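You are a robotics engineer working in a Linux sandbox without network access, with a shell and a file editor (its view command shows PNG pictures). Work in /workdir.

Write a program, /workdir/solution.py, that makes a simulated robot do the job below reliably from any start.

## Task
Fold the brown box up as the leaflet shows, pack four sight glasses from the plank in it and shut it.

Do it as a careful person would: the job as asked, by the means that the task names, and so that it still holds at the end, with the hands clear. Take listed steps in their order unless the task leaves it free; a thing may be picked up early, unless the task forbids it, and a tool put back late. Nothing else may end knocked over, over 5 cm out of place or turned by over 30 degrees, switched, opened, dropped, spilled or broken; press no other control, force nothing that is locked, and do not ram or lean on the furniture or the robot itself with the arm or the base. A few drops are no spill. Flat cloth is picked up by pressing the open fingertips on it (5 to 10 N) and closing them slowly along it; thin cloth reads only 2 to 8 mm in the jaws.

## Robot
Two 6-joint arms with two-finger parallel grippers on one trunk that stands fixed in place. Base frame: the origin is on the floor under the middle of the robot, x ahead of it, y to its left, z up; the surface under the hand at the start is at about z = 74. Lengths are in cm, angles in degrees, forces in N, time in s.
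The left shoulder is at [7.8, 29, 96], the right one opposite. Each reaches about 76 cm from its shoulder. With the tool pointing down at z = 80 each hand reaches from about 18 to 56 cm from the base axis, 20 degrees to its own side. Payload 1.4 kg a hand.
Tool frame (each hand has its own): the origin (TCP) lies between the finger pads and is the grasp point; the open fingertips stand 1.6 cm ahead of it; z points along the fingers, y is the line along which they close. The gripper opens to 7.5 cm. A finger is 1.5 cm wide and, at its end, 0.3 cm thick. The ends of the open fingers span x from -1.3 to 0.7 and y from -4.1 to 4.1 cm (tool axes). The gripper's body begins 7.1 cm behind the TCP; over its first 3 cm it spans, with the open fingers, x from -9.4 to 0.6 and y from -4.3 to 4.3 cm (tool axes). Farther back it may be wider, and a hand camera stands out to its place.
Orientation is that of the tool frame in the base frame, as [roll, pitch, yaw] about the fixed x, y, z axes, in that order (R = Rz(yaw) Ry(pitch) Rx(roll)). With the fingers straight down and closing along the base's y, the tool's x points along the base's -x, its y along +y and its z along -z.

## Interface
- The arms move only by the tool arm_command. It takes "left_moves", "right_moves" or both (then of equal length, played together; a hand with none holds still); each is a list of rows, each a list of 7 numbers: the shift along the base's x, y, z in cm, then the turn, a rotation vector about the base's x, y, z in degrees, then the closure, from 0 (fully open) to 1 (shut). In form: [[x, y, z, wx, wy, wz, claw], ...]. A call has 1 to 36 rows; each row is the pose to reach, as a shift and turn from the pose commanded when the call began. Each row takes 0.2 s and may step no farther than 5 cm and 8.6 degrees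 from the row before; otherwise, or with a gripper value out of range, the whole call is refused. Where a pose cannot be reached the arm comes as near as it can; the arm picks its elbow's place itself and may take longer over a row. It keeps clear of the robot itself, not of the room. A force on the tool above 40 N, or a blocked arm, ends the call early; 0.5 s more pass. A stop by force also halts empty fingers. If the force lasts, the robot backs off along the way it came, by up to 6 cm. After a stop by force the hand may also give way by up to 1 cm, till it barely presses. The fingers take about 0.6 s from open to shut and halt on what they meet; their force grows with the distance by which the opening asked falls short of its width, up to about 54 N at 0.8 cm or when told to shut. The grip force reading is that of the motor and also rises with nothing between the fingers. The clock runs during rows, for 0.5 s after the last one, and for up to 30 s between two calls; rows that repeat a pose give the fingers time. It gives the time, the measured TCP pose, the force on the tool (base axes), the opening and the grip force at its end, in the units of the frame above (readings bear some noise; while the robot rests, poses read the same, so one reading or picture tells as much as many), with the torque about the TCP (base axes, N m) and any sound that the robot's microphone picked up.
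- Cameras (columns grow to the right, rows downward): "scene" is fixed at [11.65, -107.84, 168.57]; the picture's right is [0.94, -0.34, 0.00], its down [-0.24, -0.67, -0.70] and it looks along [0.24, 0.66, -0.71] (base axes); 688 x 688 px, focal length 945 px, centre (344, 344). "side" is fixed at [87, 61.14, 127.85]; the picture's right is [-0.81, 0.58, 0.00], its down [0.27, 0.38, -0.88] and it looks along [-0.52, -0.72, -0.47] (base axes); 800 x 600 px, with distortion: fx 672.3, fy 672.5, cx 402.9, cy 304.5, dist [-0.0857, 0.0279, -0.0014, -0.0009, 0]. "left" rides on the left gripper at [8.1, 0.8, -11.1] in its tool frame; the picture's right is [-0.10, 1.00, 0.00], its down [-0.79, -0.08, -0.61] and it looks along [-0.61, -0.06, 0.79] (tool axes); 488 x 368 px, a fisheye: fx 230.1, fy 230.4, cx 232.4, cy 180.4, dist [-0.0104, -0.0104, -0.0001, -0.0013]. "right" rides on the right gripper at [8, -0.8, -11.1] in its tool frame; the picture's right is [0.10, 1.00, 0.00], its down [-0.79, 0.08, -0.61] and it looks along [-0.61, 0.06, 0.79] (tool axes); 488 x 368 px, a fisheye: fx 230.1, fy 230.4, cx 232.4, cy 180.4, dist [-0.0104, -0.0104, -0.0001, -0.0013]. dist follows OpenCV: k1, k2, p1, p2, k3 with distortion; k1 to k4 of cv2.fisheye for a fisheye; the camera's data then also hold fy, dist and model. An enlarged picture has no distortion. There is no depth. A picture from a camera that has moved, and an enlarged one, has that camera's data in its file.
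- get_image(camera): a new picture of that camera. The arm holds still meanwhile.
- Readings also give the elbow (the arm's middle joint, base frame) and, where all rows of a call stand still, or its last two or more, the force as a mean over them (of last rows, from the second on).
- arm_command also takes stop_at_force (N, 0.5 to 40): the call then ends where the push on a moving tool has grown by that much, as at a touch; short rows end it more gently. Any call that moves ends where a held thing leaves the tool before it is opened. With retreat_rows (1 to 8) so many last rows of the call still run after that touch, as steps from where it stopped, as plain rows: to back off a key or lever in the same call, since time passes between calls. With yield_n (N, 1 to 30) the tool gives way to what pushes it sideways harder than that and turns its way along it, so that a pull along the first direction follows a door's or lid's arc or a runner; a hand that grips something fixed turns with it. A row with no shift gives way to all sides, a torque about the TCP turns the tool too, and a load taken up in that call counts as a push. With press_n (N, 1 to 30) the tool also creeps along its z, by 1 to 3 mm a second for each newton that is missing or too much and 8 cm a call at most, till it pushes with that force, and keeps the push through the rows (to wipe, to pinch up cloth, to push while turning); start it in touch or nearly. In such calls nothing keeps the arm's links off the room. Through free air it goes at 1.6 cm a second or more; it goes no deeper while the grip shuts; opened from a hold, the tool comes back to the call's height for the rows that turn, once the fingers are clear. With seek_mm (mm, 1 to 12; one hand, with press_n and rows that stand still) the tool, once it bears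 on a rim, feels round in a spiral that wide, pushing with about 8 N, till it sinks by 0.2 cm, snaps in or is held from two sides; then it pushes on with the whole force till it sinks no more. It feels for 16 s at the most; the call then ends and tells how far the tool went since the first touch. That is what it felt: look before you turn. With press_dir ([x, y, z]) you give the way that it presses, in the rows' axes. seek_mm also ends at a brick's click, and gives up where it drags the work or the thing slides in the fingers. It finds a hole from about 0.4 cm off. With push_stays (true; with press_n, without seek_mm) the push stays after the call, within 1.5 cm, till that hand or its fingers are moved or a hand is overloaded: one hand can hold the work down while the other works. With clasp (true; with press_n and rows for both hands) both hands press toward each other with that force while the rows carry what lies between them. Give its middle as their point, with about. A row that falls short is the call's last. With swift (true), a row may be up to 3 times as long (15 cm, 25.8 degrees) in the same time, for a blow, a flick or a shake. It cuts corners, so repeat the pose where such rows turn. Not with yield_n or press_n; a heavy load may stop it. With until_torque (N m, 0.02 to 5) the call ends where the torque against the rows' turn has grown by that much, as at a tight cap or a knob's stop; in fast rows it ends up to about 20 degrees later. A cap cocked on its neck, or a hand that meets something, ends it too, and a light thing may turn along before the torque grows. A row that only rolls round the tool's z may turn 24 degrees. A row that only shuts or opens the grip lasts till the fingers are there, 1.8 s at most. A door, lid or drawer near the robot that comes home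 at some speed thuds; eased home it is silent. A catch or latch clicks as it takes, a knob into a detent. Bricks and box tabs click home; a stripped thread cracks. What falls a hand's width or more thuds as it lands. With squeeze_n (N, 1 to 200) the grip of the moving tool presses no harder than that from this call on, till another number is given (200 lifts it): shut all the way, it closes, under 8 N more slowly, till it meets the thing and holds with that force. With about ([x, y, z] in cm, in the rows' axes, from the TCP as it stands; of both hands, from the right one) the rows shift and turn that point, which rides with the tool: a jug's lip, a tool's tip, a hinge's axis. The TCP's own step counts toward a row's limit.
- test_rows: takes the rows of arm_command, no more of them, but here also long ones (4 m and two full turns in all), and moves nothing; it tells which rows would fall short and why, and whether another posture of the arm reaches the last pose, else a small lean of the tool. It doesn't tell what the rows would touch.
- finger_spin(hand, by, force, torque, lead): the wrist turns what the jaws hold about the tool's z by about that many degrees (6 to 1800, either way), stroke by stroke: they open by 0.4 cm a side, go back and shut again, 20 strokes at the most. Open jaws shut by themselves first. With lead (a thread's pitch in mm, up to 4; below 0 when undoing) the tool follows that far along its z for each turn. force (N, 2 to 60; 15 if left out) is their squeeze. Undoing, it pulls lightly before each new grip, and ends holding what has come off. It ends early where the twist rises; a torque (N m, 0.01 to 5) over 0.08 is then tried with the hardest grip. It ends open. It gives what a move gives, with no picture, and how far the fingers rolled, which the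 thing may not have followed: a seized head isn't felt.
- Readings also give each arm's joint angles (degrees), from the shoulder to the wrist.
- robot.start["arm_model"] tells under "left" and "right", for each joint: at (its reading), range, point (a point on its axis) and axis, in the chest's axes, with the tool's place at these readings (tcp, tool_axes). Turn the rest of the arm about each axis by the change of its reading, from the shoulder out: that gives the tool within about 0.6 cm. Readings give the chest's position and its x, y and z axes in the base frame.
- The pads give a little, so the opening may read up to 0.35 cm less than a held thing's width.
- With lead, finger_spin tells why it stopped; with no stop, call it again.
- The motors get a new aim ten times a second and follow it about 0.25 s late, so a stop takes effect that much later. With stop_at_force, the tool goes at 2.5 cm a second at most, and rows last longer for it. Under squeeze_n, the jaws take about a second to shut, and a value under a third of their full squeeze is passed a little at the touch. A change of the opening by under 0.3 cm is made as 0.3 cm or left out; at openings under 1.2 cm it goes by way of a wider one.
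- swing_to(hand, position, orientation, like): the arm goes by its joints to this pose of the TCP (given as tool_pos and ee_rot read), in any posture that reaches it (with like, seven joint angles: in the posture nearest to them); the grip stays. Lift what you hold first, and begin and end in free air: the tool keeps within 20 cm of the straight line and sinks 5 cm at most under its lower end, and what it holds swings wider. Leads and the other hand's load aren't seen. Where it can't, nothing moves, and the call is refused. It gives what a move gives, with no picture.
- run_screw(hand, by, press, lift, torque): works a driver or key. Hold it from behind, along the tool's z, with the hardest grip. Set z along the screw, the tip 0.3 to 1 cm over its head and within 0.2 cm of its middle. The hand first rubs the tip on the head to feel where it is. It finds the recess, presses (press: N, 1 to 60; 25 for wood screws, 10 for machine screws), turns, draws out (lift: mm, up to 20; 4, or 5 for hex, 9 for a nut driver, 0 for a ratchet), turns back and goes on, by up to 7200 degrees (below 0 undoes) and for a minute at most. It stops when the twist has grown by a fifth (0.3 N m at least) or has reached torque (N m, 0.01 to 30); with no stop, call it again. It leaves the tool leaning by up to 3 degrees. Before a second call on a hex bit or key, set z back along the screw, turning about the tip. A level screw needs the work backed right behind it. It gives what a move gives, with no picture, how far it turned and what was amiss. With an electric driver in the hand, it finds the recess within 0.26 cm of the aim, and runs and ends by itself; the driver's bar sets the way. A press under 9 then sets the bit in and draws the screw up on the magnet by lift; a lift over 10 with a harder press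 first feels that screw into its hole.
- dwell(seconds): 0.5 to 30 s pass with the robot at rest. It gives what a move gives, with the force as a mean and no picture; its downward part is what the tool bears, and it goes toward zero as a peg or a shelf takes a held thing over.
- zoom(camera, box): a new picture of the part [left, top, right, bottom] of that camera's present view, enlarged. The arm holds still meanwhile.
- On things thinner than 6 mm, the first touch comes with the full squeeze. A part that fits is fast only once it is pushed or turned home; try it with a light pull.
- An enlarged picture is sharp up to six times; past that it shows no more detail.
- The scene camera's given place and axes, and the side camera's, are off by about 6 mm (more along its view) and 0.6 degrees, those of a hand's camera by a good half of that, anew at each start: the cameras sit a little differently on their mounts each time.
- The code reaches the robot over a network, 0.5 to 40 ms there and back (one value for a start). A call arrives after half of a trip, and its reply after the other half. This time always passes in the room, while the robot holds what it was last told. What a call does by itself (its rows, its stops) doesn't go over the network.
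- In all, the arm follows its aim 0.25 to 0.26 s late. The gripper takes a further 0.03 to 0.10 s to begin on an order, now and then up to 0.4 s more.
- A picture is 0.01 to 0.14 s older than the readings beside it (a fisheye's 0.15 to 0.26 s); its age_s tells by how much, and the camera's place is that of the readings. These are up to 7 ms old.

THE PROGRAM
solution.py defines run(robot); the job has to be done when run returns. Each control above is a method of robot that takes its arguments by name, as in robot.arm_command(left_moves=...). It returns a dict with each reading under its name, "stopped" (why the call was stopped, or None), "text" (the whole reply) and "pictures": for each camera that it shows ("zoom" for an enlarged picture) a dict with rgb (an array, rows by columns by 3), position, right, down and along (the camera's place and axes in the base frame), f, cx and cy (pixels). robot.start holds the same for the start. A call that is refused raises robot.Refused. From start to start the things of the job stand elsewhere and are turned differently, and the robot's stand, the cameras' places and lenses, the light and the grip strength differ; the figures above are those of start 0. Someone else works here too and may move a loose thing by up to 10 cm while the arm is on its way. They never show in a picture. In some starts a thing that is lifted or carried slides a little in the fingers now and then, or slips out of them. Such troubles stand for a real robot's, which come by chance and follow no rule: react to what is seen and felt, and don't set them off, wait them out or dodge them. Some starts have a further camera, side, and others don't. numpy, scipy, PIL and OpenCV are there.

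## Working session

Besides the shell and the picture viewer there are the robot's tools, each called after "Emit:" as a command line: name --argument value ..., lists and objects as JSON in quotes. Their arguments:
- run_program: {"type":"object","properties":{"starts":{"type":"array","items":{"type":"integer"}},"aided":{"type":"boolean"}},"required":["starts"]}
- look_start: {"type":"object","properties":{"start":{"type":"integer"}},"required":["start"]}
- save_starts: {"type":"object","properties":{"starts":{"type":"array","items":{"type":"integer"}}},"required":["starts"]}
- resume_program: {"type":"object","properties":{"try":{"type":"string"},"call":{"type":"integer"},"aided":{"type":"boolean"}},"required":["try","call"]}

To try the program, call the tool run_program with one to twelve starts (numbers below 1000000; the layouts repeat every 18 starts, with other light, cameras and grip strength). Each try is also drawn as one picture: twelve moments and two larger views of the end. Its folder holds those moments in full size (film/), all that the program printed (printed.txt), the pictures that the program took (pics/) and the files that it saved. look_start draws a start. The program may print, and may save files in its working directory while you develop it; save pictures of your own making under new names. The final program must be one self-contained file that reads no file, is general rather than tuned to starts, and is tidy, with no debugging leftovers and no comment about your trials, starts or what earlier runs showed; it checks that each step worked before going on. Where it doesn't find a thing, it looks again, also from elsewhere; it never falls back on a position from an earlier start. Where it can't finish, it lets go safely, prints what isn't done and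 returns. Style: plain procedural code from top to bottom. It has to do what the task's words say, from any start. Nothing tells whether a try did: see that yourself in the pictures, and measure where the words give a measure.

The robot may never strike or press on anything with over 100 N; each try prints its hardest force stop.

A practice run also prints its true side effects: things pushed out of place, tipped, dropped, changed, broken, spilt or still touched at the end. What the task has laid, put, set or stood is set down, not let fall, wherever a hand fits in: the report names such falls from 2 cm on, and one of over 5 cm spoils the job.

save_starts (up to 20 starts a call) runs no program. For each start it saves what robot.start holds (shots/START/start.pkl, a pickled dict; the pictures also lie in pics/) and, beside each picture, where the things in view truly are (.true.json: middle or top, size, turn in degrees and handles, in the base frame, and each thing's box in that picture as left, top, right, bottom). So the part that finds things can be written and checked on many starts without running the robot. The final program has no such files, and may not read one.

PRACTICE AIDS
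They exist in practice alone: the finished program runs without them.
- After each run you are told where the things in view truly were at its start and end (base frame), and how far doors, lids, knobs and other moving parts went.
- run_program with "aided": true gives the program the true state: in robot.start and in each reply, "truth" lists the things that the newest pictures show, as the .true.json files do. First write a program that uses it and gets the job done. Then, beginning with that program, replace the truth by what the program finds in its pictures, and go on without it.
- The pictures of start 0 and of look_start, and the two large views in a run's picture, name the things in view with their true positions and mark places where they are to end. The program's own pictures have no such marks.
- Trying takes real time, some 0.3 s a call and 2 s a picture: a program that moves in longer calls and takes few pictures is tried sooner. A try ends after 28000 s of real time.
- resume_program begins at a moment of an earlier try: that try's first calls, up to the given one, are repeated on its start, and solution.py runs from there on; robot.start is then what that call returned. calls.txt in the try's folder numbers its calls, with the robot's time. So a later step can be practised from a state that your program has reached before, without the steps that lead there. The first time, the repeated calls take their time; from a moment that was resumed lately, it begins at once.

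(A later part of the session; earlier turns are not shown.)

```bash
cd /workdir; sed -n 1,25p p2.py; tail -5 p1.py; cat p3.py
```

```text
# ----------------------------------------------------------------------------------------------- model of the box
# The box's state is a dict: the place x, y, z of its frame, the turns psi, pitch and roll, and each panel's angle.

def die_cut():
    """For each panel: the panel it hangs on, a point of the crease, the way it lies when flat, and its outline."""
    def mirrored(half):
        return half + [(-u, v) for u, v in half[::-1]]

    panels = {
        'base': (None, (0, 0), (0, 1), mirrored([(8.25, -8.68), (8.25, 8.65)])),
        'front': ('base', (0, 8.65), (0, 1), mirrored([(8.3, 8.65), (8.3, 12.97)])),
        'top': ('front', (0, 12.97), (0, 1), mirrored([(7.85, 12.97), (7.85, 13.72)])),
        'inner': ('top', (0, 13.72), (0, 1),
                  mirrored([(7.7, 13.72), (7.7, 17.7), (6.2, 17.7), (6.2, 18), (2.9, 18), (2.9, 17.7)])),
        'back': ('base', (0, -8.68), (0, -1), mirrored([(8.3, -13.05), (8.3, -8.68)])),
        'lid': ('back', (0, -13.05), (0, -1), mirrored([(7.78, -29.35), (7.78, -13.05)])),
        'tuck': ('lid', (0, -29.35), (0, -1), mirrored([(6.05, -32.8), (7.2, -29.35)]))}
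    for s, side in SIDES.items():
        for name, parent, crease, way, outline in (
                (side, 'base', (8.25, 0), (s, 0), [(8.25, -8.35), (12.48, -8.35), (12.48, 8.35), (8.25, 8.35)]),
                (side + ' front ear', side, (0, 8.33), (0, 1),
                 [(8.45, 8.33), (12.3, 8.33), (12.3, 11.9), (11.3, 13.9), (8.45, 13.9)]),
                (side + ' back ear', side, (0, -8.33), (0, -1),


def let_go(hand, w=4.):
    move(hand, dict(p=here(hand), w=w, F=ZERO, n=3), squeeze_n=200)
    lift(hand)


# ------------------------------------------------------------------------------------- planning where the arms go

def path_room(hand, q, w, card):
    """For postures: the room to the arm's own limits, the other arm, the table's things, the box, and ahead."""
    b = balls(hand, q, w)
    return np.stack([reach_room(hand, q), arm_gap(hand, q, w), (b[..., 2] - BALL_RADIUS).min(-1) - TABLE - 5,
                     (card.query(b, distance_upper_bound=8)[0] - BALL_RADIUS).min(-1),
                     58 - (b[..., 0] + BALL_RADIUS).max(-1)], -1).clip(max=2)


def go(hand, p, R, w=None):
    """Take the hand to a pose through free air, by its joints and round whatever is in the way."""
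    steer_by(hand, ZERO)
    aim, card = S.aim[hand], cKDTree(in_room(S.box, FACE, FACE_PANEL))
    w = aim['w'] if w is None else w
    widest = max(w, opening(hand))
    ends = np.array([motors_for(hand, aim['p'], aim['R']), motors_for(hand, p, R)])
    ends[:, 2] = np.maximum(ends[:, 2], ELBOW_KINK + 12 - S.error[hand][2])
    room_at_ends = path_room(hand, ends, widest, card)
    chance, best, least = np.random.default_rng(0), None, np.inf
    corners = np.linspace(*ends, 4)
    for scatter, count in ((0, 1), (8, 30), (20, 60), (35, 60), (12, 40), (6, 40)):
        routes = np.repeat([corners if scatter > 15 or best is None else best], count, 0).astype(float)
        routes[:, 1:3] += scatter * (chance.normal(size=(count, 1, 6)) + .5 * chance.normal(size=(count, 2, 6)))
        q = np.concatenate([np.linspace(routes[:, i], routes[:, i + 1], 12, axis=1) for i in range(3)], 1)
        needed = np.min([room + .1 * np.abs(q - end).max(-1)[..., None] for end, room in zip(ends, room_at_ends)], 0)
        lack = (np.minimum(needed, 2) - path_room(hand, q, widest, card)).max((1, 2)).clip(0)
        cost = norm(np.diff(routes, axis=1)).sum(1) + 300 * lack
        if cost.min() < least:
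            best, least, short = routes[np.argmin(cost)], cost.min(), lack[np.argmin(cost)]
        if short < .4:
            break
    if short > 1.3 or room_at_ends[1, 1] < .3:
        raise Trouble(f'there is no free way for the {hand} hand')
    length = np.r_[0, np.cumsum(np.abs(np.diff(best, axis=0)).max(1) + 1e-6)]
    stops = np.linspace(0, length[-1], int(length[-1] / 4.5) + 2)[1:]
    q = np.array([np.interp(stops, length, joint) for joint in best.T]).T
    waypoints = [dict(p=p, R=R, w=w, F=ZERO, bias=np.zeros(6)) for p, R in zip(*pose_at(hand, q))]
    move(hand, *waypoints, STILL, step=4.4, turn=8.4)


def hover(hand, waypoint):
    """Go to a waypoint through free air and settle on it."""
    at = waypoint.get('at', ZERO)
    go(hand, waypoint['p'] - waypoint['R'] @ at, waypoint['R'], waypoint.get('w'))
    steer_by(hand, at)
    trim(hand)


def tip_poses(waypoints):
    return (np.array([x['p'] - x['R'] @ x.get('at', ZERO) for x in waypoints]), np.array([x['R'] for x in waypoints]))


def choose(hand, waypoints_for, choices, enough=4):
    """The first choice whose waypoints leave the arm enough room, or else the roomiest."""
    rooms = []
    for choice in choices:
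        waypoints = waypoints_for(choice)
        q = motors_for(hand, *tip_poses(waypoints))
        rooms.append(min(reach_room(hand, q).min(), 1.5 * arm_gap(hand, q, waypoints[0].get('w', OPEN)).min()))
    return choices[np.argmax(np.minimum(rooms, enough))]


def viewpoint(target, azimuth, height, distance, roll=0):
    """A waypoint from which the hand's camera looks at a target past the open fingers."""
    R = tool(azimuth + roll, (azimuth + 180, 90 - height))
    R = R @ rot(EY, 12)
    return dict(p=target - distance * R @ rot(EY, -12) @ UP - R @ [8, 0, -12.7], R=R, w=OPEN)


def watch(hand, target, azimuths, heights, distances, aside=-np.inf):
    """Look at a target from the first of these places that suits the arm, the hand keeping to its own side."""
    ways = [viewpoint(target, azimuth, height, distance, roll) for distance, height, azimuth, roll
            in product(distances, heights, azimuths, (0, 45, -45, 90, -90))]
    q = motors_for(hand, *tip_poses(ways))
    off = (np.sign(BASE[hand][1]) * (balls(hand, q, OPEN)[..., 1] - target[1]))[:, BALL_LINK < 2].min(-1)
    room = path_room(hand, q, OPEN, cKDTree(in_room(S.box, FACE, FACE_PANEL))).min(-1)
    way = ways[np.argmax(np.min([reach_room(hand, q) / 2 - 1, room, (off - aside) / 3 + 2], 0))]
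    go(hand, way['p'], way['R'], OPEN)


def stand_by(hand):
    """Have the idle hand watch the box from well off."""
    if hand == 'left':
        watch(hand, point(0, 0, 2), (95, 110, 125), (45, 36), (42, 48), 24)
    else:
        watch(hand, point(0, 0, 2), (245, 230, 215), (45, 37, 30), (42, 36), 14)


def park(hand):
    """Take the hand out of the other's way."""
    go(hand, BASE[hand] * [1, 1.5, 1] + [24, 0, 0], tool(180))


# -------------------------------------------------------------------------- finding the blank, calibrating the arms

ERROR_SPREAD = np.repeat([3, 1.2, .25, .35], [6, 3, 3, 3])  # joints' offsets, the arm's place, mount's shift and turn
FREE_POSE = dict(x=3, y=3, z=3, psi=6, pitch=8, roll=8)
FINGER_POINTS = np.array([[.65, -3.9, 0], [.65, 3.9, 0]])


def find_blank():
    """Find the flat blank with the scene camera; if the arms hide it, put them aside and look again."""
    for _ in range(2):
        views = look('scene')
        tries = [fit(views, x, ON_TABLE) for x in search(views, dict(S.box, x=42, y=-12, z=0, psi=0), 34, 180)[:6]]
        box, _, sure = max(tries, key=lambda t: (t[2], cover(views, t[0])))
        if sure:
            S.box = box
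            return views
        for hand in HANDS:
            park(hand)
    raise Trouble('the flat box is nowhere to be seen')


def survey_poses(hand, count):
    """Poses from which the hand's camera sees the blank, as unlike each other as can be."""
    target = point(0, -8 if hand == 'right' else 3, 0)
    ways = [viewpoint(target, azimuth, height, 27, roll) for height, azimuth, roll
            in product((75, 58, 45), range(0, 360, 30), (0, 45, -45, 90, -90))]
    q = motors_for(hand, *tip_poses(ways))
    room = np.minimum(reach_room(hand, q) - 3, path_room(hand, q, OPEN, cKDTree([ZERO])).min(-1))
    good = list(np.flatnonzero((room >= min(2, np.sort(room)[-3 * count])) & (q[:, 1] > -25)))
    chosen = good[:1]
    while len(chosen) < count:
        chosen.append(max(good, key=lambda i: norm((q[chosen] - q[i]) * [1.5, 1, 1, 1, 1.5, .6]).min()))
    return [ways[i] for i in sorted(chosen, key=lambda i: q[i, 5])]


def fingertip_pixels(views):
    """Where the open fingers' points are in a hand's pictures: they stay grey while the background changes."""
    view, colour = views[0], blur(np.mean([np.minimum(v['colour'], .2) for v in views], 0), .5)
    p, R = view['read']
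    tips = []
    for x, y in np.int32(to_pixels(view, true_camera(view['name'], view['picture'], view['read'], np.zeros(15)),
                                   p + FINGER_POINTS @ R.T)):
        patch = colour[y - 22:y + 30, x - 22:x + 22]
        grey = np.uint8(patch < (np.median(patch[:8]) + np.percentile(patch, 3)) / 2)
        labels = cv2.connectedComponents(grey)[1]
        rows, columns = np.nonzero(labels == np.argmax(np.bincount(labels[grey > 0])))
        top = rows <= rows.min() + 1
        tips.append([x - 21.5 + columns[top].mean(), y - 22 + rows.min()])
    return np.array(tips)


def solve_errors(sightings):
    """The errors of arms and cameras, and the blank's place, that best explain how each view showed the blank."""
    names = (*HANDS, 'scene')
    firsts = {hand: next(view for view, _, _ in sightings if view['name'] == hand) for hand in HANDS}
    tips = {hand: fingertip_pixels([view for view, _, _ in sightings if view['name'] == hand]) for hand in HANDS}

    def unpack(values):
        errors = dict(zip(names, values[3:].reshape(3, 15) * ERROR_SPREAD * [[1], [1], [2.5]]))
        return dict(S.box, x=values[0], y=values[1], psi=values[2]), errors

    def misfit(values):
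        box, errors = unpack(values)
        (B, origin), parts = box_frame(box), []
        for view, seen, whiten in sightings:
            position, axes = true_camera(view['name'], view['picture'], view['read'], errors[view['name']])
            Q = view['camera'][1] @ axes.T
            shown = frame_numbers(Q @ B, view['camera'][0] + Q @ (origin - position))
            parts.append(whiten @ [(shown[key] - seen[key] + 180) % 360 - 180 for key in FREE_POSE])
        for hand, view in firsts.items():
            p, R = view['read']
            camera = true_camera(hand, view['picture'], view['read'], errors[hand] * (np.arange(15) >= 9))
            parts.append((to_pixels(view, camera, p + FINGER_POINTS @ R.T) - tips[hand]).ravel() / 1.2)
        return np.concatenate([*parts, values[3:]])

    start = np.r_[S.box['x'], S.box['y'], S.box['psi'], np.zeros(45)]
    result = least_squares(misfit, least_squares(misfit, start, max_nfev=8).x, loss='soft_l1', f_scale=2, max_nfev=12)
    return *unpack(result.x), norm(result.fun[:6 * len(sightings)].reshape(-1, 6))


def sighting(view):
    """The blank's pose as one view shows it, and the matrix that weighs a misfit of it; None if it does not."""
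    for start in search([view], S.box, 7, 10)[:3]:
        box, covariance, sure = fit([view], start, FREE_POSE, (22, 14, 8, 5, 3, 3))
        if sure:
            return view, box, np.linalg.cholesky(np.linalg.inv(covariance)).T
    return None


def calibrate():
    """Look at the flat blank from many postures and work out how far the arms and cameras are from their readings."""
    for _ in range(3):
        views = find_blank()
        park('left')
        for hand in ('right', 'left'):
            for way in survey_poses(hand, 6):
                go(hand, way['p'], way['R'], OPEN)
                views += look(hand)
            if hand == 'right':
                park(hand)
        views += look('scene')
        sightings = [found for found in map(sighting, views) if found]
        if min(sum(view['name'] == hand for view, _, _ in sightings) for hand in HANDS) < 4:
            continue
        box, errors, misfits = solve_errors(sightings)
        if np.sort(misfits)[-2] < 6:
            S.box, S.error = box, errors
            for view in views:
                view['camera'] = true_camera(view['name'], view['picture'], view['read'], errors[view['name']])
            for hand in HANDS:
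                p, R = pose_at(hand, S.motors[hand])
                S.aim[hand] = dict(S.aim[hand], p=p, R=R)
            map_table(views)
            return
    raise Trouble('the arms cannot be calibrated on the flat box')


MAP_ORIGIN, MAP_STEP, MAP_SHAPE = np.array([5., -85.]), .5, (150, 270)


def map_table(views):
    """Note where the table's near edge runs and how far each spot of the table is from other things."""
    cells = np.stack([*np.indices(MAP_SHAPE) * MAP_STEP + MAP_ORIGIN[:, None, None], np.full(MAP_SHAPE, TABLE)], -1)
    free = np.zeros(MAP_SHAPE, bool)
    for view in views:
        bare = sample(cv2.erode(view['table'], np.ones((3, 3))), to_pixels(view, view['camera'], cells)) > .5
        free |= bare & (norm(cells - view['camera'][0]) < 2.6 * (view['camera'][0][2] - TABLE))
    middle = np.abs(cells[0, :, 1] - S.box['y']) < 30
    S.edge = np.percentile(cells[np.argmax(free, 0), 0, 0][middle & free.any(0)], 20) - MAP_STEP
    free |= cKDTree(in_room(S.box, FACE, FACE_PANEL)).query(cells)[0] < 2.2
    free |= cells[..., 0] < S.edge + 1.5
    S.clear = cv2.distanceTransform(np.uint8(free), cv2.DIST_L2, 5) * MAP_STEP


def clearance(points):
    """How far points are from the other things on the table, seen from above."""
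    return sample(S.clear, (points[..., 1::-1] - MAP_ORIGIN[::-1]) / MAP_STEP + .5)


def begin(robot):
    S.robot, S.reading, S.heard = robot, robot.start, ''
    S.error = {name: np.zeros(15) for name in (*HANDS, 'scene')}
    S.box = dict(x=0., y=0., z=-TABLE, psi=0., pitch=0., roll=0., **dict.fromkeys(PANELS, 0.))
    S.aim, S.sent, S.motors, S.lead, S.gain = {}, {}, {}, {}, {}
    for hand in HANDS:
        take_over(hand, OPEN)
```

```bash
cd /workdir; cat p4.py p5.py
```

```text
# ------------------------------------------------------------------------------------ taking hold and moving the box

def spot(u, v, z, T=None, F=None, **more):
    """A waypoint whose place, tool axes and force are given in the box frame."""
    B = box_frame(S.box)[0]
    return dict(p=point(u, v, z), **{key: B @ x for key, x in (('R', T), ('F', F)) if x is not None}, **more)


def finger_toward(R, way, w):
    """The fingertip that lies toward a direction, as a point of the tool."""
    return np.sign(R[:, 1] @ way) * w / 2 * EY


def outward(hand, p):
    """The azimuth from an arm's base to a point of the room."""
    return np.degrees(np.arctan2(*(p - BASE[hand])[1::-1]))


def approach(hand, waypoint_for, **unknown):
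    """Hover at a waypoint that is tied to the box, look, and follow if the box is no longer where it was."""
    for _ in range(4):
        waypoint = waypoint_for()
        hover(hand, waypoint)
        see(**unknown)
        if norm(waypoint_for()['p'] - waypoint['p']) < 2:
            return
    raise Trouble('the box does not stay where it is')


def pinch(hand, u, v, turns, z=1.5, thickness=CARD, squeeze=200):
    """Take hold of a wall from above, in the first of these turns of the tool that suits the arm."""
    T = choose(hand, lambda T: [spot(u, v, height, T, w=4.5) for height in (z, 8)], turns)
    for _ in range(3):
        approach(hand, lambda: spot(u, v, 8, T, w=4.5))
        move(hand, spot(u, v, 7, T), spot(u, v, z), STILL, step=2)
        trim(hand)
        move(hand, dict(w=0, n=7), squeeze_n=squeeze)
        if grip(hand) < min(30, .6 * squeeze):
            move(hand, dict(w=opening(hand) + 1.2, n=3), dict(w=0, n=5))
        show('pinch', hand)  # dev
        if thickness / 4 < opening(hand) < thickness + .5:
            return
        let_go(hand)
    raise Trouble('the fingers do not get hold of the wall')


def pinch_side(hand, s, v, angle=85):
    u = s * (8.25 + 1.5 * cosd(S.box[SIDES[s]]))
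    camera, leans = (270, (25, 10, 35, 0, 45)) if hand == 'right' else (90, (32, 40, 20, 48))
    pinch(hand, u, v, [tool(camera, (camera + 180, lean), (90 + 90 * s, 90 - angle)) for lean in leans], 1.4)


def pinch_front(hand, u=0, leans=(25, 15, 35, 5, 45), squeeze=200):
    pinch(hand, u, 8.35, [tool(180, (0, lean)) for lean in leans], 1.6, 3 * CARD, squeeze)


def carried(hand, states):
    """Waypoints that take the box, which the hand holds, through these states; the last becomes the box's."""
    (B, origin), aim = box_frame(S.box), S.aim[hand]
    waypoints = []
    for state in states:
        start = S.box
        for t in (1 / 3, 2 / 3, 1):
            S.box = {**start, **{key: start[key] + t * (state[key] - start[key]) for key in state}}
            waypoints.append(spot(*(aim['p'] - origin) @ B, B.T @ aim['R']))
    return waypoints


def tipped_back(box, angle):
    """The state of a box that stood like this and is tipped about the back wall's crease."""
    B, origin = box_frame(box)
    crease = np.array([0, -8.68, CARD / 2])
    return frame_numbers(B @ rot(EX, angle), origin + B @ (crease - rot(EX, angle) @ crease))


def free_place(x, y, psi=None):
    """The place nearest to a wished one that the box can slide to without meeting anything; psi None: no turn."""
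    B, origin = box_frame(S.box)
    rim = (in_room(S.box, RIM[::5], RIM_PANEL[::5]) - origin) @ B
    now = np.array([S.box['x'], S.box['y'], S.box['psi']])
    turns = [now[2]] if psi is None else psi + np.arange(-20, 31, 5)
    places = np.array([now, *product(x + np.arange(-1, 9), y + np.arange(-15, 6), turns)])
    path = np.linspace(now, places, 5)
    room = clearance(rim[rim[:, 2] < 4] @ np.swapaxes(rot(UP, path[..., 2]), -1, -2) + path[:, :, None]).min(-1)
    lack = (np.linspace(np.minimum(room[0], 2.5) - .5, 2, 5) - room).clip(0).max(0)
    off = norm((places - [x, y, now[2] if psi is None else psi]) * [1, .7, .2])
    return dict(zip(('x', 'y', 'psi'), places[np.argmin(off + 15 * lack)]))


def is_near(place, shift=2.5, turn=7):
    return np.hypot(place['x'] - S.box['x'], place['y'] - S.box['y']) < shift and abs(place['psi'] - S.box['psi']) < turn


def drag_blank(x, y, near):
    """Slide the flat blank with the open fingertips pressed on its base."""
    for _ in range(3):
        if is_near(free_place(x, y), near):
            return
        a = outward('right', point(0, -2, 0)) - S.box['psi']
        T = choose('right', lambda T: [spot(0, -2, z, T) for z in (0, 7)],
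                   [tool(270), *(tool(a + 180, (a, lean)) for lean in (15, 30, 45))])
        approach('right', lambda: spot(0, -2, 7, T, w=OPEN))
        place = free_place(x, y)
        shift = np.array([place['x'] - S.box['x'], place['y'] - S.box['y'], 0])
        land('right', point(0, -2, CARD), box_frame(S.box)[0] @ T)
        press('right', 9)
        aim = S.aim['right']
        move('right', dict(F=aim['F'] - 5 * shift / (norm(shift) + .1)), dict(p=aim['p'] + shift), step=.7)
        lift('right')
        S.box.update(place)
        see()


def shift_box(x, y, psi):
    """Slide the box by its near wall, unless it is close enough to the place."""
    if is_near(free_place(x, y, psi)):
        return
    stand_by('left')
    pinch_side('right', -1, -2)
    move('right', *carried('right', [free_place(x, y, psi)]), step=1.5, turn=4)
    trim('right')
    let_go('right')
    see()


# ------------------------------------------------------------------------------------------------- the side walls
# The open hand stands across a crease. The inner finger pins the card down while the hand closes and rolls about
# that fingertip, so that the outer finger swings the flap up by its edge.

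LEVEL = -2.2  # the roll at which one fingertip stands on the card and the other on the table


def rolled(s, roll, span, **more):
    """A waypoint that rolls the right hand about its inner fingertip, its camera staying on the side it is on."""
    R = facing(90 * np.sign(S.aim['right']['R'][:, 0] @ vector(0, 1, 0)), (90 - 90 * s, roll))
    return dict(R=R, at=finger_toward(R, vector(-s, 0, 0), span), **more)


def stand_over(s, v, mirrored=False, **unknown):
    """Hover across a side crease, with the camera toward the end of the box that suits the arm; tells which."""
    def waypoint(end, roll=5, z=7.5):
        return spot(s * 8, v * -end if mirrored else v, z, tool(90 * end, (90 - 90 * s, roll)), w=OPEN)

    end = choose('right', lambda end: [waypoint(end), waypoint(end, -5, 0), waypoint(end, 36, 2)], (-1, 1), 6)
    approach('right', lambda: waypoint(end), **unknown)
    return end


def prise_wall(s, end):
    """Give a flat wall its first bend, by the edge of an ear."""
    hand, out, newtons, roll = 'right', vector(s, 0, 0), 24, LEVEL - 3
    way = rolled(s, roll, -OPEN)
    land(hand, point(s * 13, end * 11.3, 0), way['R'], way['at'])
    press(hand, 7, 2)
    move(hand, dict(F=S.aim[hand]['F'] + 4 * out), dict(p=S.aim[hand]['p'] - 1.4 * out), step=.3)
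    press(hand, newtons)
    while roll < LEVEL + 6 and load_centre(hand) @ out > 1.5:
        roll += .6
        move(hand, rolled(s, roll, -OPEN, F=keep_pressing(hand, newtons)))
    steer_by(hand, ZERO)
    while S.aim[hand]['w'] > 5.6 and grip(hand) < 11:
        move(hand, dict(w=S.aim[hand]['w'] - .35, F=keep_pressing(hand, newtons)), squeeze_n=200)
    steer_by(hand, rolled(s, 0, opening(hand) + .6)['at'])
    S.aim[hand]['w'] = 0.
    text = f'prise level {roll:.1f} w {opening(hand)} g {grip(hand)}'  # dev
    for more, push in ((11, 4), (22, 4), (33, 0)):
        way = rolled(s, roll + more, opening(hand) + .4, F=keep_pressing(hand, newtons) + push * out)
        through = move(hand, way, turn=6, squeeze_n=14)
        text += f' {opening(hand)}/{force(hand)[2]:.0f}'  # dev
        if not through or opening(hand) < 4:
            break
    print(text)  # dev


def bend_wall(s, end, deepest):
    """Bend a wall that stands off the table farther, well past upright if it stands high enough to be pushed over."""
    hand, angle, newtons, roll = 'right', S.box[SIDES[s]], 21, 36
    gap = min(4.5, 6.5 - 4.23 * cosd(angle))
    way = rolled(s, 0, OPEN + .6)
    land(hand, point(s * (7.95 - gap), 2 * end, CARD), way['R'], way['at'])
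    press(hand, newtons)
    while S.aim[hand]['w'] > gap + .6 and grip(hand) < 7:
        w = S.aim[hand]['w'] - .35
        move(hand, rolled(s, 0, w + .6, w=w, F=keep_pressing(hand, newtons)))
    S.aim[hand]['w'] = 0.
    text = f'bend {angle:.0f} gap {gap:.1f} w {opening(hand)}'  # dev
    for step, push in ((10, 5), (23, 0), (roll, 0)):
        way = rolled(s, step, opening(hand) + .2, F=keep_pressing(hand, newtons) + vector(s * push, 0, 0))
        if not move(hand, way, turn=5, squeeze_n=12):
            return
        text += f' {opening(hand)}/{force(hand)[2]:.0f}'  # dev
    if angle > 20:
        S.aim[hand]['w'], least = opening(hand), (gap - .4) * sind(deepest) / sind(deepest - roll - 2)
        for w in np.linspace(opening(hand), least, max(2, int((opening(hand) - least) / .45) + 1))[1:]:
            if not move(hand, rolled(s, roll, w + .6, F=keep_pressing(hand, newtons), w=w, n=2), squeeze_n=35):
                return
            text += f' {opening(hand)}/{force(hand)[2]:.0f}'  # dev
        wait(8)
    print(text, end=' '), peek('held')  # dev


def raise_wall(s):
    name, deepest = SIDES[s], 150
    for _ in range(12):
        flat = S.box[name] < 6
        if flat and s < 0:
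            drag_blank(max(27, S.edge + 2.5) + 13 * cosd(S.box['psi']) + 11.3 * abs(sind(S.box['psi'])), -18, 2)
        else:
            drag_blank(max(38 + s, S.edge + 10), -18, 3.5)
        end = stand_over(s, -11 if flat else -3, True, spread={name: 15}, ranges={name: range(0, 100, 7)})
        if S.box[name] > 76 - (deepest - 150) / 2:
            return
        if S.box[name] < 6:
            prise_wall(s, end)
        else:
            bend_wall(s, end, deepest)
            deepest += 5 * (S.box[name] > 50)
        S.aim['right']['w'] = opening('right')
        move('right', rolled(s, 18, OPEN + .6, F=6 * UP, n=4, w=OPEN),
             rolled(s, 10, OPEN + .6, F=ZERO, p=S.aim['right']['p'] + 6.5 * UP), squeeze_n=200)
        see({name: 15}, {name: range(0, 100, 7)})
    raise Trouble(f'the {name} side wall does not stand')


def raise_side_walls():
    stand_by('left')
    raise_wall(-1)
    shift_box(max(39.5, S.edge + 10), -18, -3)
    stand_by('left')
    raise_wall(1)


# ------------------------------------------------------------------------------------------- the ears and the front

def sweep_ear(hand, s, end):
    """Swing an ear in with the pad of an open finger; s tells the side wall, end is 1 at the front, -1 at the back."""
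    camera, w = (270 if hand == 'right' else 90), 3.6

    def waypoint(T, angle, z=1.3, off=0):
        normal = np.array([s * cosd(angle), end * sind(angle), 0])
        behind = off + 1.2 * abs(sind(angle)) + .7 * max(0, -cosd(angle))
        u, v, _ = 4.1 * np.array([-s * sind(angle), end * cosd(angle), 0]) + behind * normal
        return spot(s * 8.55 + u, end * 8.33 + v, z, T, np.interp(angle, (0, 15, 155), (0, 1.5, 4)) * normal,
                    w=w, at=finger_toward(T, s * EX, w))

    leans = (8, 18, 28, 0) if end * sind(camera) < 0 else (33, 40, 26)
    T = choose(hand, lambda T: [waypoint(T, angle) for angle in (0, 75, 150)],
               [tool(camera - yaw, (camera + 180, lean), (90 + 90 * s, 8)) for yaw in (0, 10, 20) for lean in leans])
    hover(hand, waypoint(T, 0, 7, 1.5))
    move(hand, waypoint(T, 0, 1.3, 1.8), *(waypoint(T, angle) for angle in range(0, 151, 15)), step=1)
    show('ear', hand), peek('bent')  # dev
    move(hand, waypoint(T, 110), waypoint(T, 95, 7.5), step=2)
    S.box[f"{SIDES[s]} {'front' if end > 0 else 'back'} ear"] = 83.


def turn_ears_in():
    shift_box(max(38, S.edge + 9), -17, -3)
    stand_by('right')
    pinch_side('left', -1, 6)
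    for s, end in ((1, 1), (1, -1), (-1, -1)):
        sweep_ear('right', s, end)
    let_go('left')
    stand_by('left')
    pinch_side('right', 1, -4)
    sweep_ear('left', -1, 1)
    stand_by('left')
    let_go('right')
    see()


def fold_front():
    """Tip the box back, get a finger under the inner wall, and roll it up, over and down between the side walls."""
    hand, u = 'left', -4

    def waypoint(v, z, lean=45, w=0., Fv=0, Fz=0):
        return spot(u, v, z, tool(180, (0, 34), (270, lean)), (0, Fv, Fz), w=w, at=-w / 2 * EY)

    def arc(angle, push):
        return dict(waypoint(8.65 + 7 * cosd(angle), 7 * sind(angle), 45, 0, push * sind(angle), -push * cosd(angle)), n=3)

    pinch_side('right', 1, -4, 91)
    flat = dict(S.box)
    up = carried('right', [tipped_back(flat, 18)])
    down = [dict(carried('right', [tipped_back(flat, angle)])[-1], n=3) for angle in (12, 6, 0)]
    hover(hand, waypoint(21.5, 10))
    move('right', *up, turn=3)
    move(hand, waypoint(20.5, 3.9))
    trim(hand)
    move(hand, waypoint(15, 3.5), step=1)
    peek('under')  # dev
    move_hands({hand: [arc(angle, 2) for angle in (34, 44, 54)], 'right': down})
    move(hand, *(arc(angle, 3) for angle in (66, 78, 90)), step=.8)
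    peek('90'), show('', hand)  # dev
    move(hand, waypoint(6.9, 7.6, 38, 4.4, 3, 2), waypoint(5.5, 6.5, 30, 5.2, 2, 3), step=.6, turn=4)
    peek('over'), show('', hand)  # dev
    for way in ((5, 4.9, 22, 5.1, 1, 5), (5, 3.4, 12, 4.3, 1, 5), (5.5, 2.1, 3, 3.4, 1, 5), (6.3, 1.4, 0, 2.4, 1, 4)):
        move(hand, waypoint(*way), step=.6, turn=4)
        peek(str(way[:2])), show('', hand)  # dev
    move(hand, spot(u, 8.3, 1.4, F=ZERO, w=0., at=ZERO, n=5), dict(n=3), squeeze_n=200)
    peek('shut'), show('', hand)  # dev
    let_go('right')
    S.box.update({name: 90. for name in PANELS if name.endswith('front ear')}, front=90., top=75., inner=105.,
                 far=88., near=88.)


def click_tabs():
    """Press the front wall's ridge down while the left hand squeezes the inner wall's tabs into their slots."""
    S.heard = ''
    stand_by('right')
    move('left', *carried('left', [free_place(max(38, S.edge + 10), -14, -5)]), step=1.5, turn=4)
    trim('left')
    see()
    T = choose('right', lambda T: [spot(6.5, 7.9, z, T, w=0) for z in (4.3, 7)],
               [tool(270, (90, lean), (180, side)) for side, lean in product((10, 18), (2, 10, 18, 26))])
    hover('right', spot(6.5, 7.9, 7, T, w=0.))
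    move('right', spot(6.5, 7.9, 5.4))
    touch_down('right')
    press('right', 19)
    for squeeze in (15, 40, 40):
        move('left', dict(w=1.6, n=3))
        move('left', dict(w=0., n=6), squeeze_n=squeeze)
        peek(f'sq {squeeze}'), show('', 'right')  # dev
        if S.heard.count('click') >= 2 and squeeze > 15:
            break
    lift('right')
    stand_by('right')
    let_go('left')
    if S.heard.count('click') < 2:
        raise Trouble('the tabs of the inner wall have not clicked home')
    S.box.update(top=88., inner=92.)


# ------------------------------------------------------------------------------------- the lid's wings and its tuck

FLAPS = {  # where the fingertips take a flap in the flat drawing, how far it is rolled, the tool's camera and heading
    'far wing': (10, -25.35, 120, ((180, 90), (165, 75))),
    'near wing': (-10, -25.35, 120, ((0, 90), (345, 75), (155, 65), (140, 50))),
    'tuck': (0, -30.85, 112, ((145, 55), (135, 45)))}
PROPPED = dict(x=1, y=1, z=.7, psi=3, pitch=3, roll=3, back=3, lid=2)


def propped(stance):
    """The box frame for a stance: the place x, y, z of the front wall's foot, then psi and pitch."""
    B = rot(UP, stance[..., 3]) @ rot(EX, -stance[..., 4])
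    return B, stance[..., :3] + TABLE * UP - 8.8 * B[..., 1]


def at_flap(name, T, angle, back=0, **more):
    """A waypoint that takes a flap by its faces, or stands back from that."""
    R, t = panel_frames(dict(S.box, **{name: angle}))[name]
    return dict(p=t + R @ ([*FLAPS[name][:2], CARD / 2] - back * T[:, 2]), R=R @ T, **more)


def best_stance(name):
    """The stance of the tray in the left hand, and the right tool's turn, that leave most room to roll a flap."""
    (B0, origin0), most = box_frame(S.box), FLAPS[name][2]
    card = (in_room(S.box, RIM[::12], RIM_PANEL[::12]) - origin0) @ B0

    def merit(stances, T):
        B, origin = propped(stances)
        rooms = []
        for hand, waypoints in (('left', [S.aim['left']]), ('right', [at_flap(name, T, *x) for x in (
                (0, 5.5), (0, 0), (most / 2, 0), (.75 * most, 0), (most, 0), (60, 5.5))])):
            p, R = tip_poses(waypoints)
            q = motors_for(hand, origin[:, None] + (p - origin0) @ B0 @ np.swapaxes(B, 1, 2), B[:, None] @ B0.T @ R)
            rooms.append(reach_room(hand, q).min(1))
            if hand == 'left':
                body = balls(hand, q[:, 0], 1)[:, 16:, 2] - BALL_RADIUS[16:]
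                rooms.append(3 * (body.min(1) - TABLE - 2.5))
        points = origin[:, None] + card @ np.swapaxes(B, 1, 2)
        beside = np.where(points[..., 2] < TABLE + 4, clearance(points), S.edge + 38 - points[..., 0])
        rooms += [4 * (beside.min(1) - .5), 1.5 * shelf_gap(points).min(1)]
        return np.min(rooms, 0)

    chance, found = np.random.default_rng(0), []
    for (camera, heading), z in product(FLAPS[name][3], (.3, 5.5)):
        T = tool(camera, (heading, 90))
        low, high = np.array([(34, -20, z, -65, 22), (54, 2 + z, z, 10, 55)])
        stances = chance.uniform(low, high, (500, 5))
        for scatter in (.08, .04, .02):
            best = stances[np.argsort(-merit(stances, T))[:8]]
            stances = np.clip(best + scatter * (high - low) * chance.normal(size=(20, 8, 5)), low, high).reshape(-1, 5)
        room = merit(best[:1], T)[0]
        found.append((min(room, 4.5) - z / 2.5 + room / 50, best[0], T, room))
    print(name, max(found, key=lambda f: f[0])[3].round(1), max(found, key=lambda f: f[0])[1].round(0), max(found, key=lambda f: f[0])[2][:, 0].round(1))  # dev
    return max(found, key=lambda f: f[0])[1:3]


def take_stance(stance):
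    """Move the tray in the left hand to a stance, with the lid well off the table on the way."""
    now = np.array([*point(0, 8.8, -0) - TABLE * UP, S.box['psi'], S.box['pitch']])
    up, over = now.copy(), stance.copy()
    up[2] = over[2] = max(now[2], stance[2], .6)
    up[4], over[4] = max(now[4], 22), max(stance[4], 22)
    move('left', *carried('left', [frame_numbers(*propped(x)) for x in (up, over, stance)]), step=2.5, turn=6)
    trim('left')


def crease_flap(name):
    """Take a flap of the raised lid by its faces and roll it about its crease."""
    hand, most = 'right', FLAPS[name][2]
    stance, T = best_stance(name)
    take_stance(stance)
    watch(hand, at_flap(name, T, 0)['p'], range(180, 300, 20), (35, 50, 20), (22, 28))
    see(PROPPED, cameras=(*HANDS, 'scene'))
    hover(hand, at_flap(name, T, 0, 5.5, w=7.))
    move(hand, at_flap(name, T, 0), step=1.5)
    trim(hand)
    move(hand, dict(w=0., n=7), squeeze_n=25)
    show(name, hand)  # dev
    move(hand, *(at_flap(name, T, angle) for angle in np.linspace(0, most, 9)[1:]), turn=6)
    peek('rolled')  # dev
    move(hand, *(at_flap(name, T, angle) for angle in (97, 79, 61)))
    move(hand, dict(w=2.5, n=3), at_flap(name, T, 61, 5.5))
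    S.box[name] = 56.
    park(hand)


def crease_lid():
    """The left hand props the tray on its front edge, lid up, where the right hand can roll the lid's flaps."""
    place = free_place(max(38, S.edge + 11), -12, -8)
    pinch_front('left')
    park('right')
    for name in FLAPS:
        crease_flap(name)
    foot = [place['x'], place['y'], 0] + 8.8 * rot(UP, place['psi'])[:, 1]
    take_stance(np.array([*foot, place['psi'], 0]))
    let_go('left')
    S.box.update(z=0., pitch=0., roll=0., back=0., lid=0.)
    stand_by('left')


def flatten_wing(s):
    """Press a creased wing over flat on the lid, so that it springs back no farther than upright."""
    hand, name, newtons = 'right', SIDES[s] + ' wing', 22
    stand_over(s, -22, spread={name: 10})
    way = rolled(s, 10, OPEN)
    land(hand, point(s * 3.3, -22, CARD), way['R'], way['at'], 5)
    press(hand, newtons)
    for push, part in ((3, ((6.4, 19), (5.3, 30))), (0, ((4.1, 36), (3.2, 36))), (0, ((2.6, 31), (2.1, 19), (2, 5)))):
        F = keep_pressing(hand, newtons) + vector(s * push, 0, 0)
        if not move(hand, *(rolled(s, roll, w, w=w, F=F, n=2) for w, roll in part), squeeze_n=30):
            break
    wait(1.5)
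    peek('held')  # dev
    move(hand, rolled(s, 30, 3, w=3., F=8 * UP, n=2), rolled(s, 30, OPEN, w=OPEN, n=4),
         dict(p=S.aim[hand]['p'] + 7 * UP, F=ZERO), squeeze_n=200)
    S.box[name] = 95.


def bend_back_wall():
    """Tip the tray back over its back wall, which stays raised a little afterwards."""
    pinch_front('right')
    flat = dict(S.box)
    move('right', *carried('right', [tipped_back(flat, angle) for angle in (27, 54, 80)]), turn=6)
    peek('pitched')  # dev
    move('right', *carried('right', [tipped_back(flat, angle) for angle in (54, 27, 0)]), turn=7)
    let_go('right')
    S.box['back'] = 24.
    stand_by('right')
    see(dict(back=10, lid=4))
```

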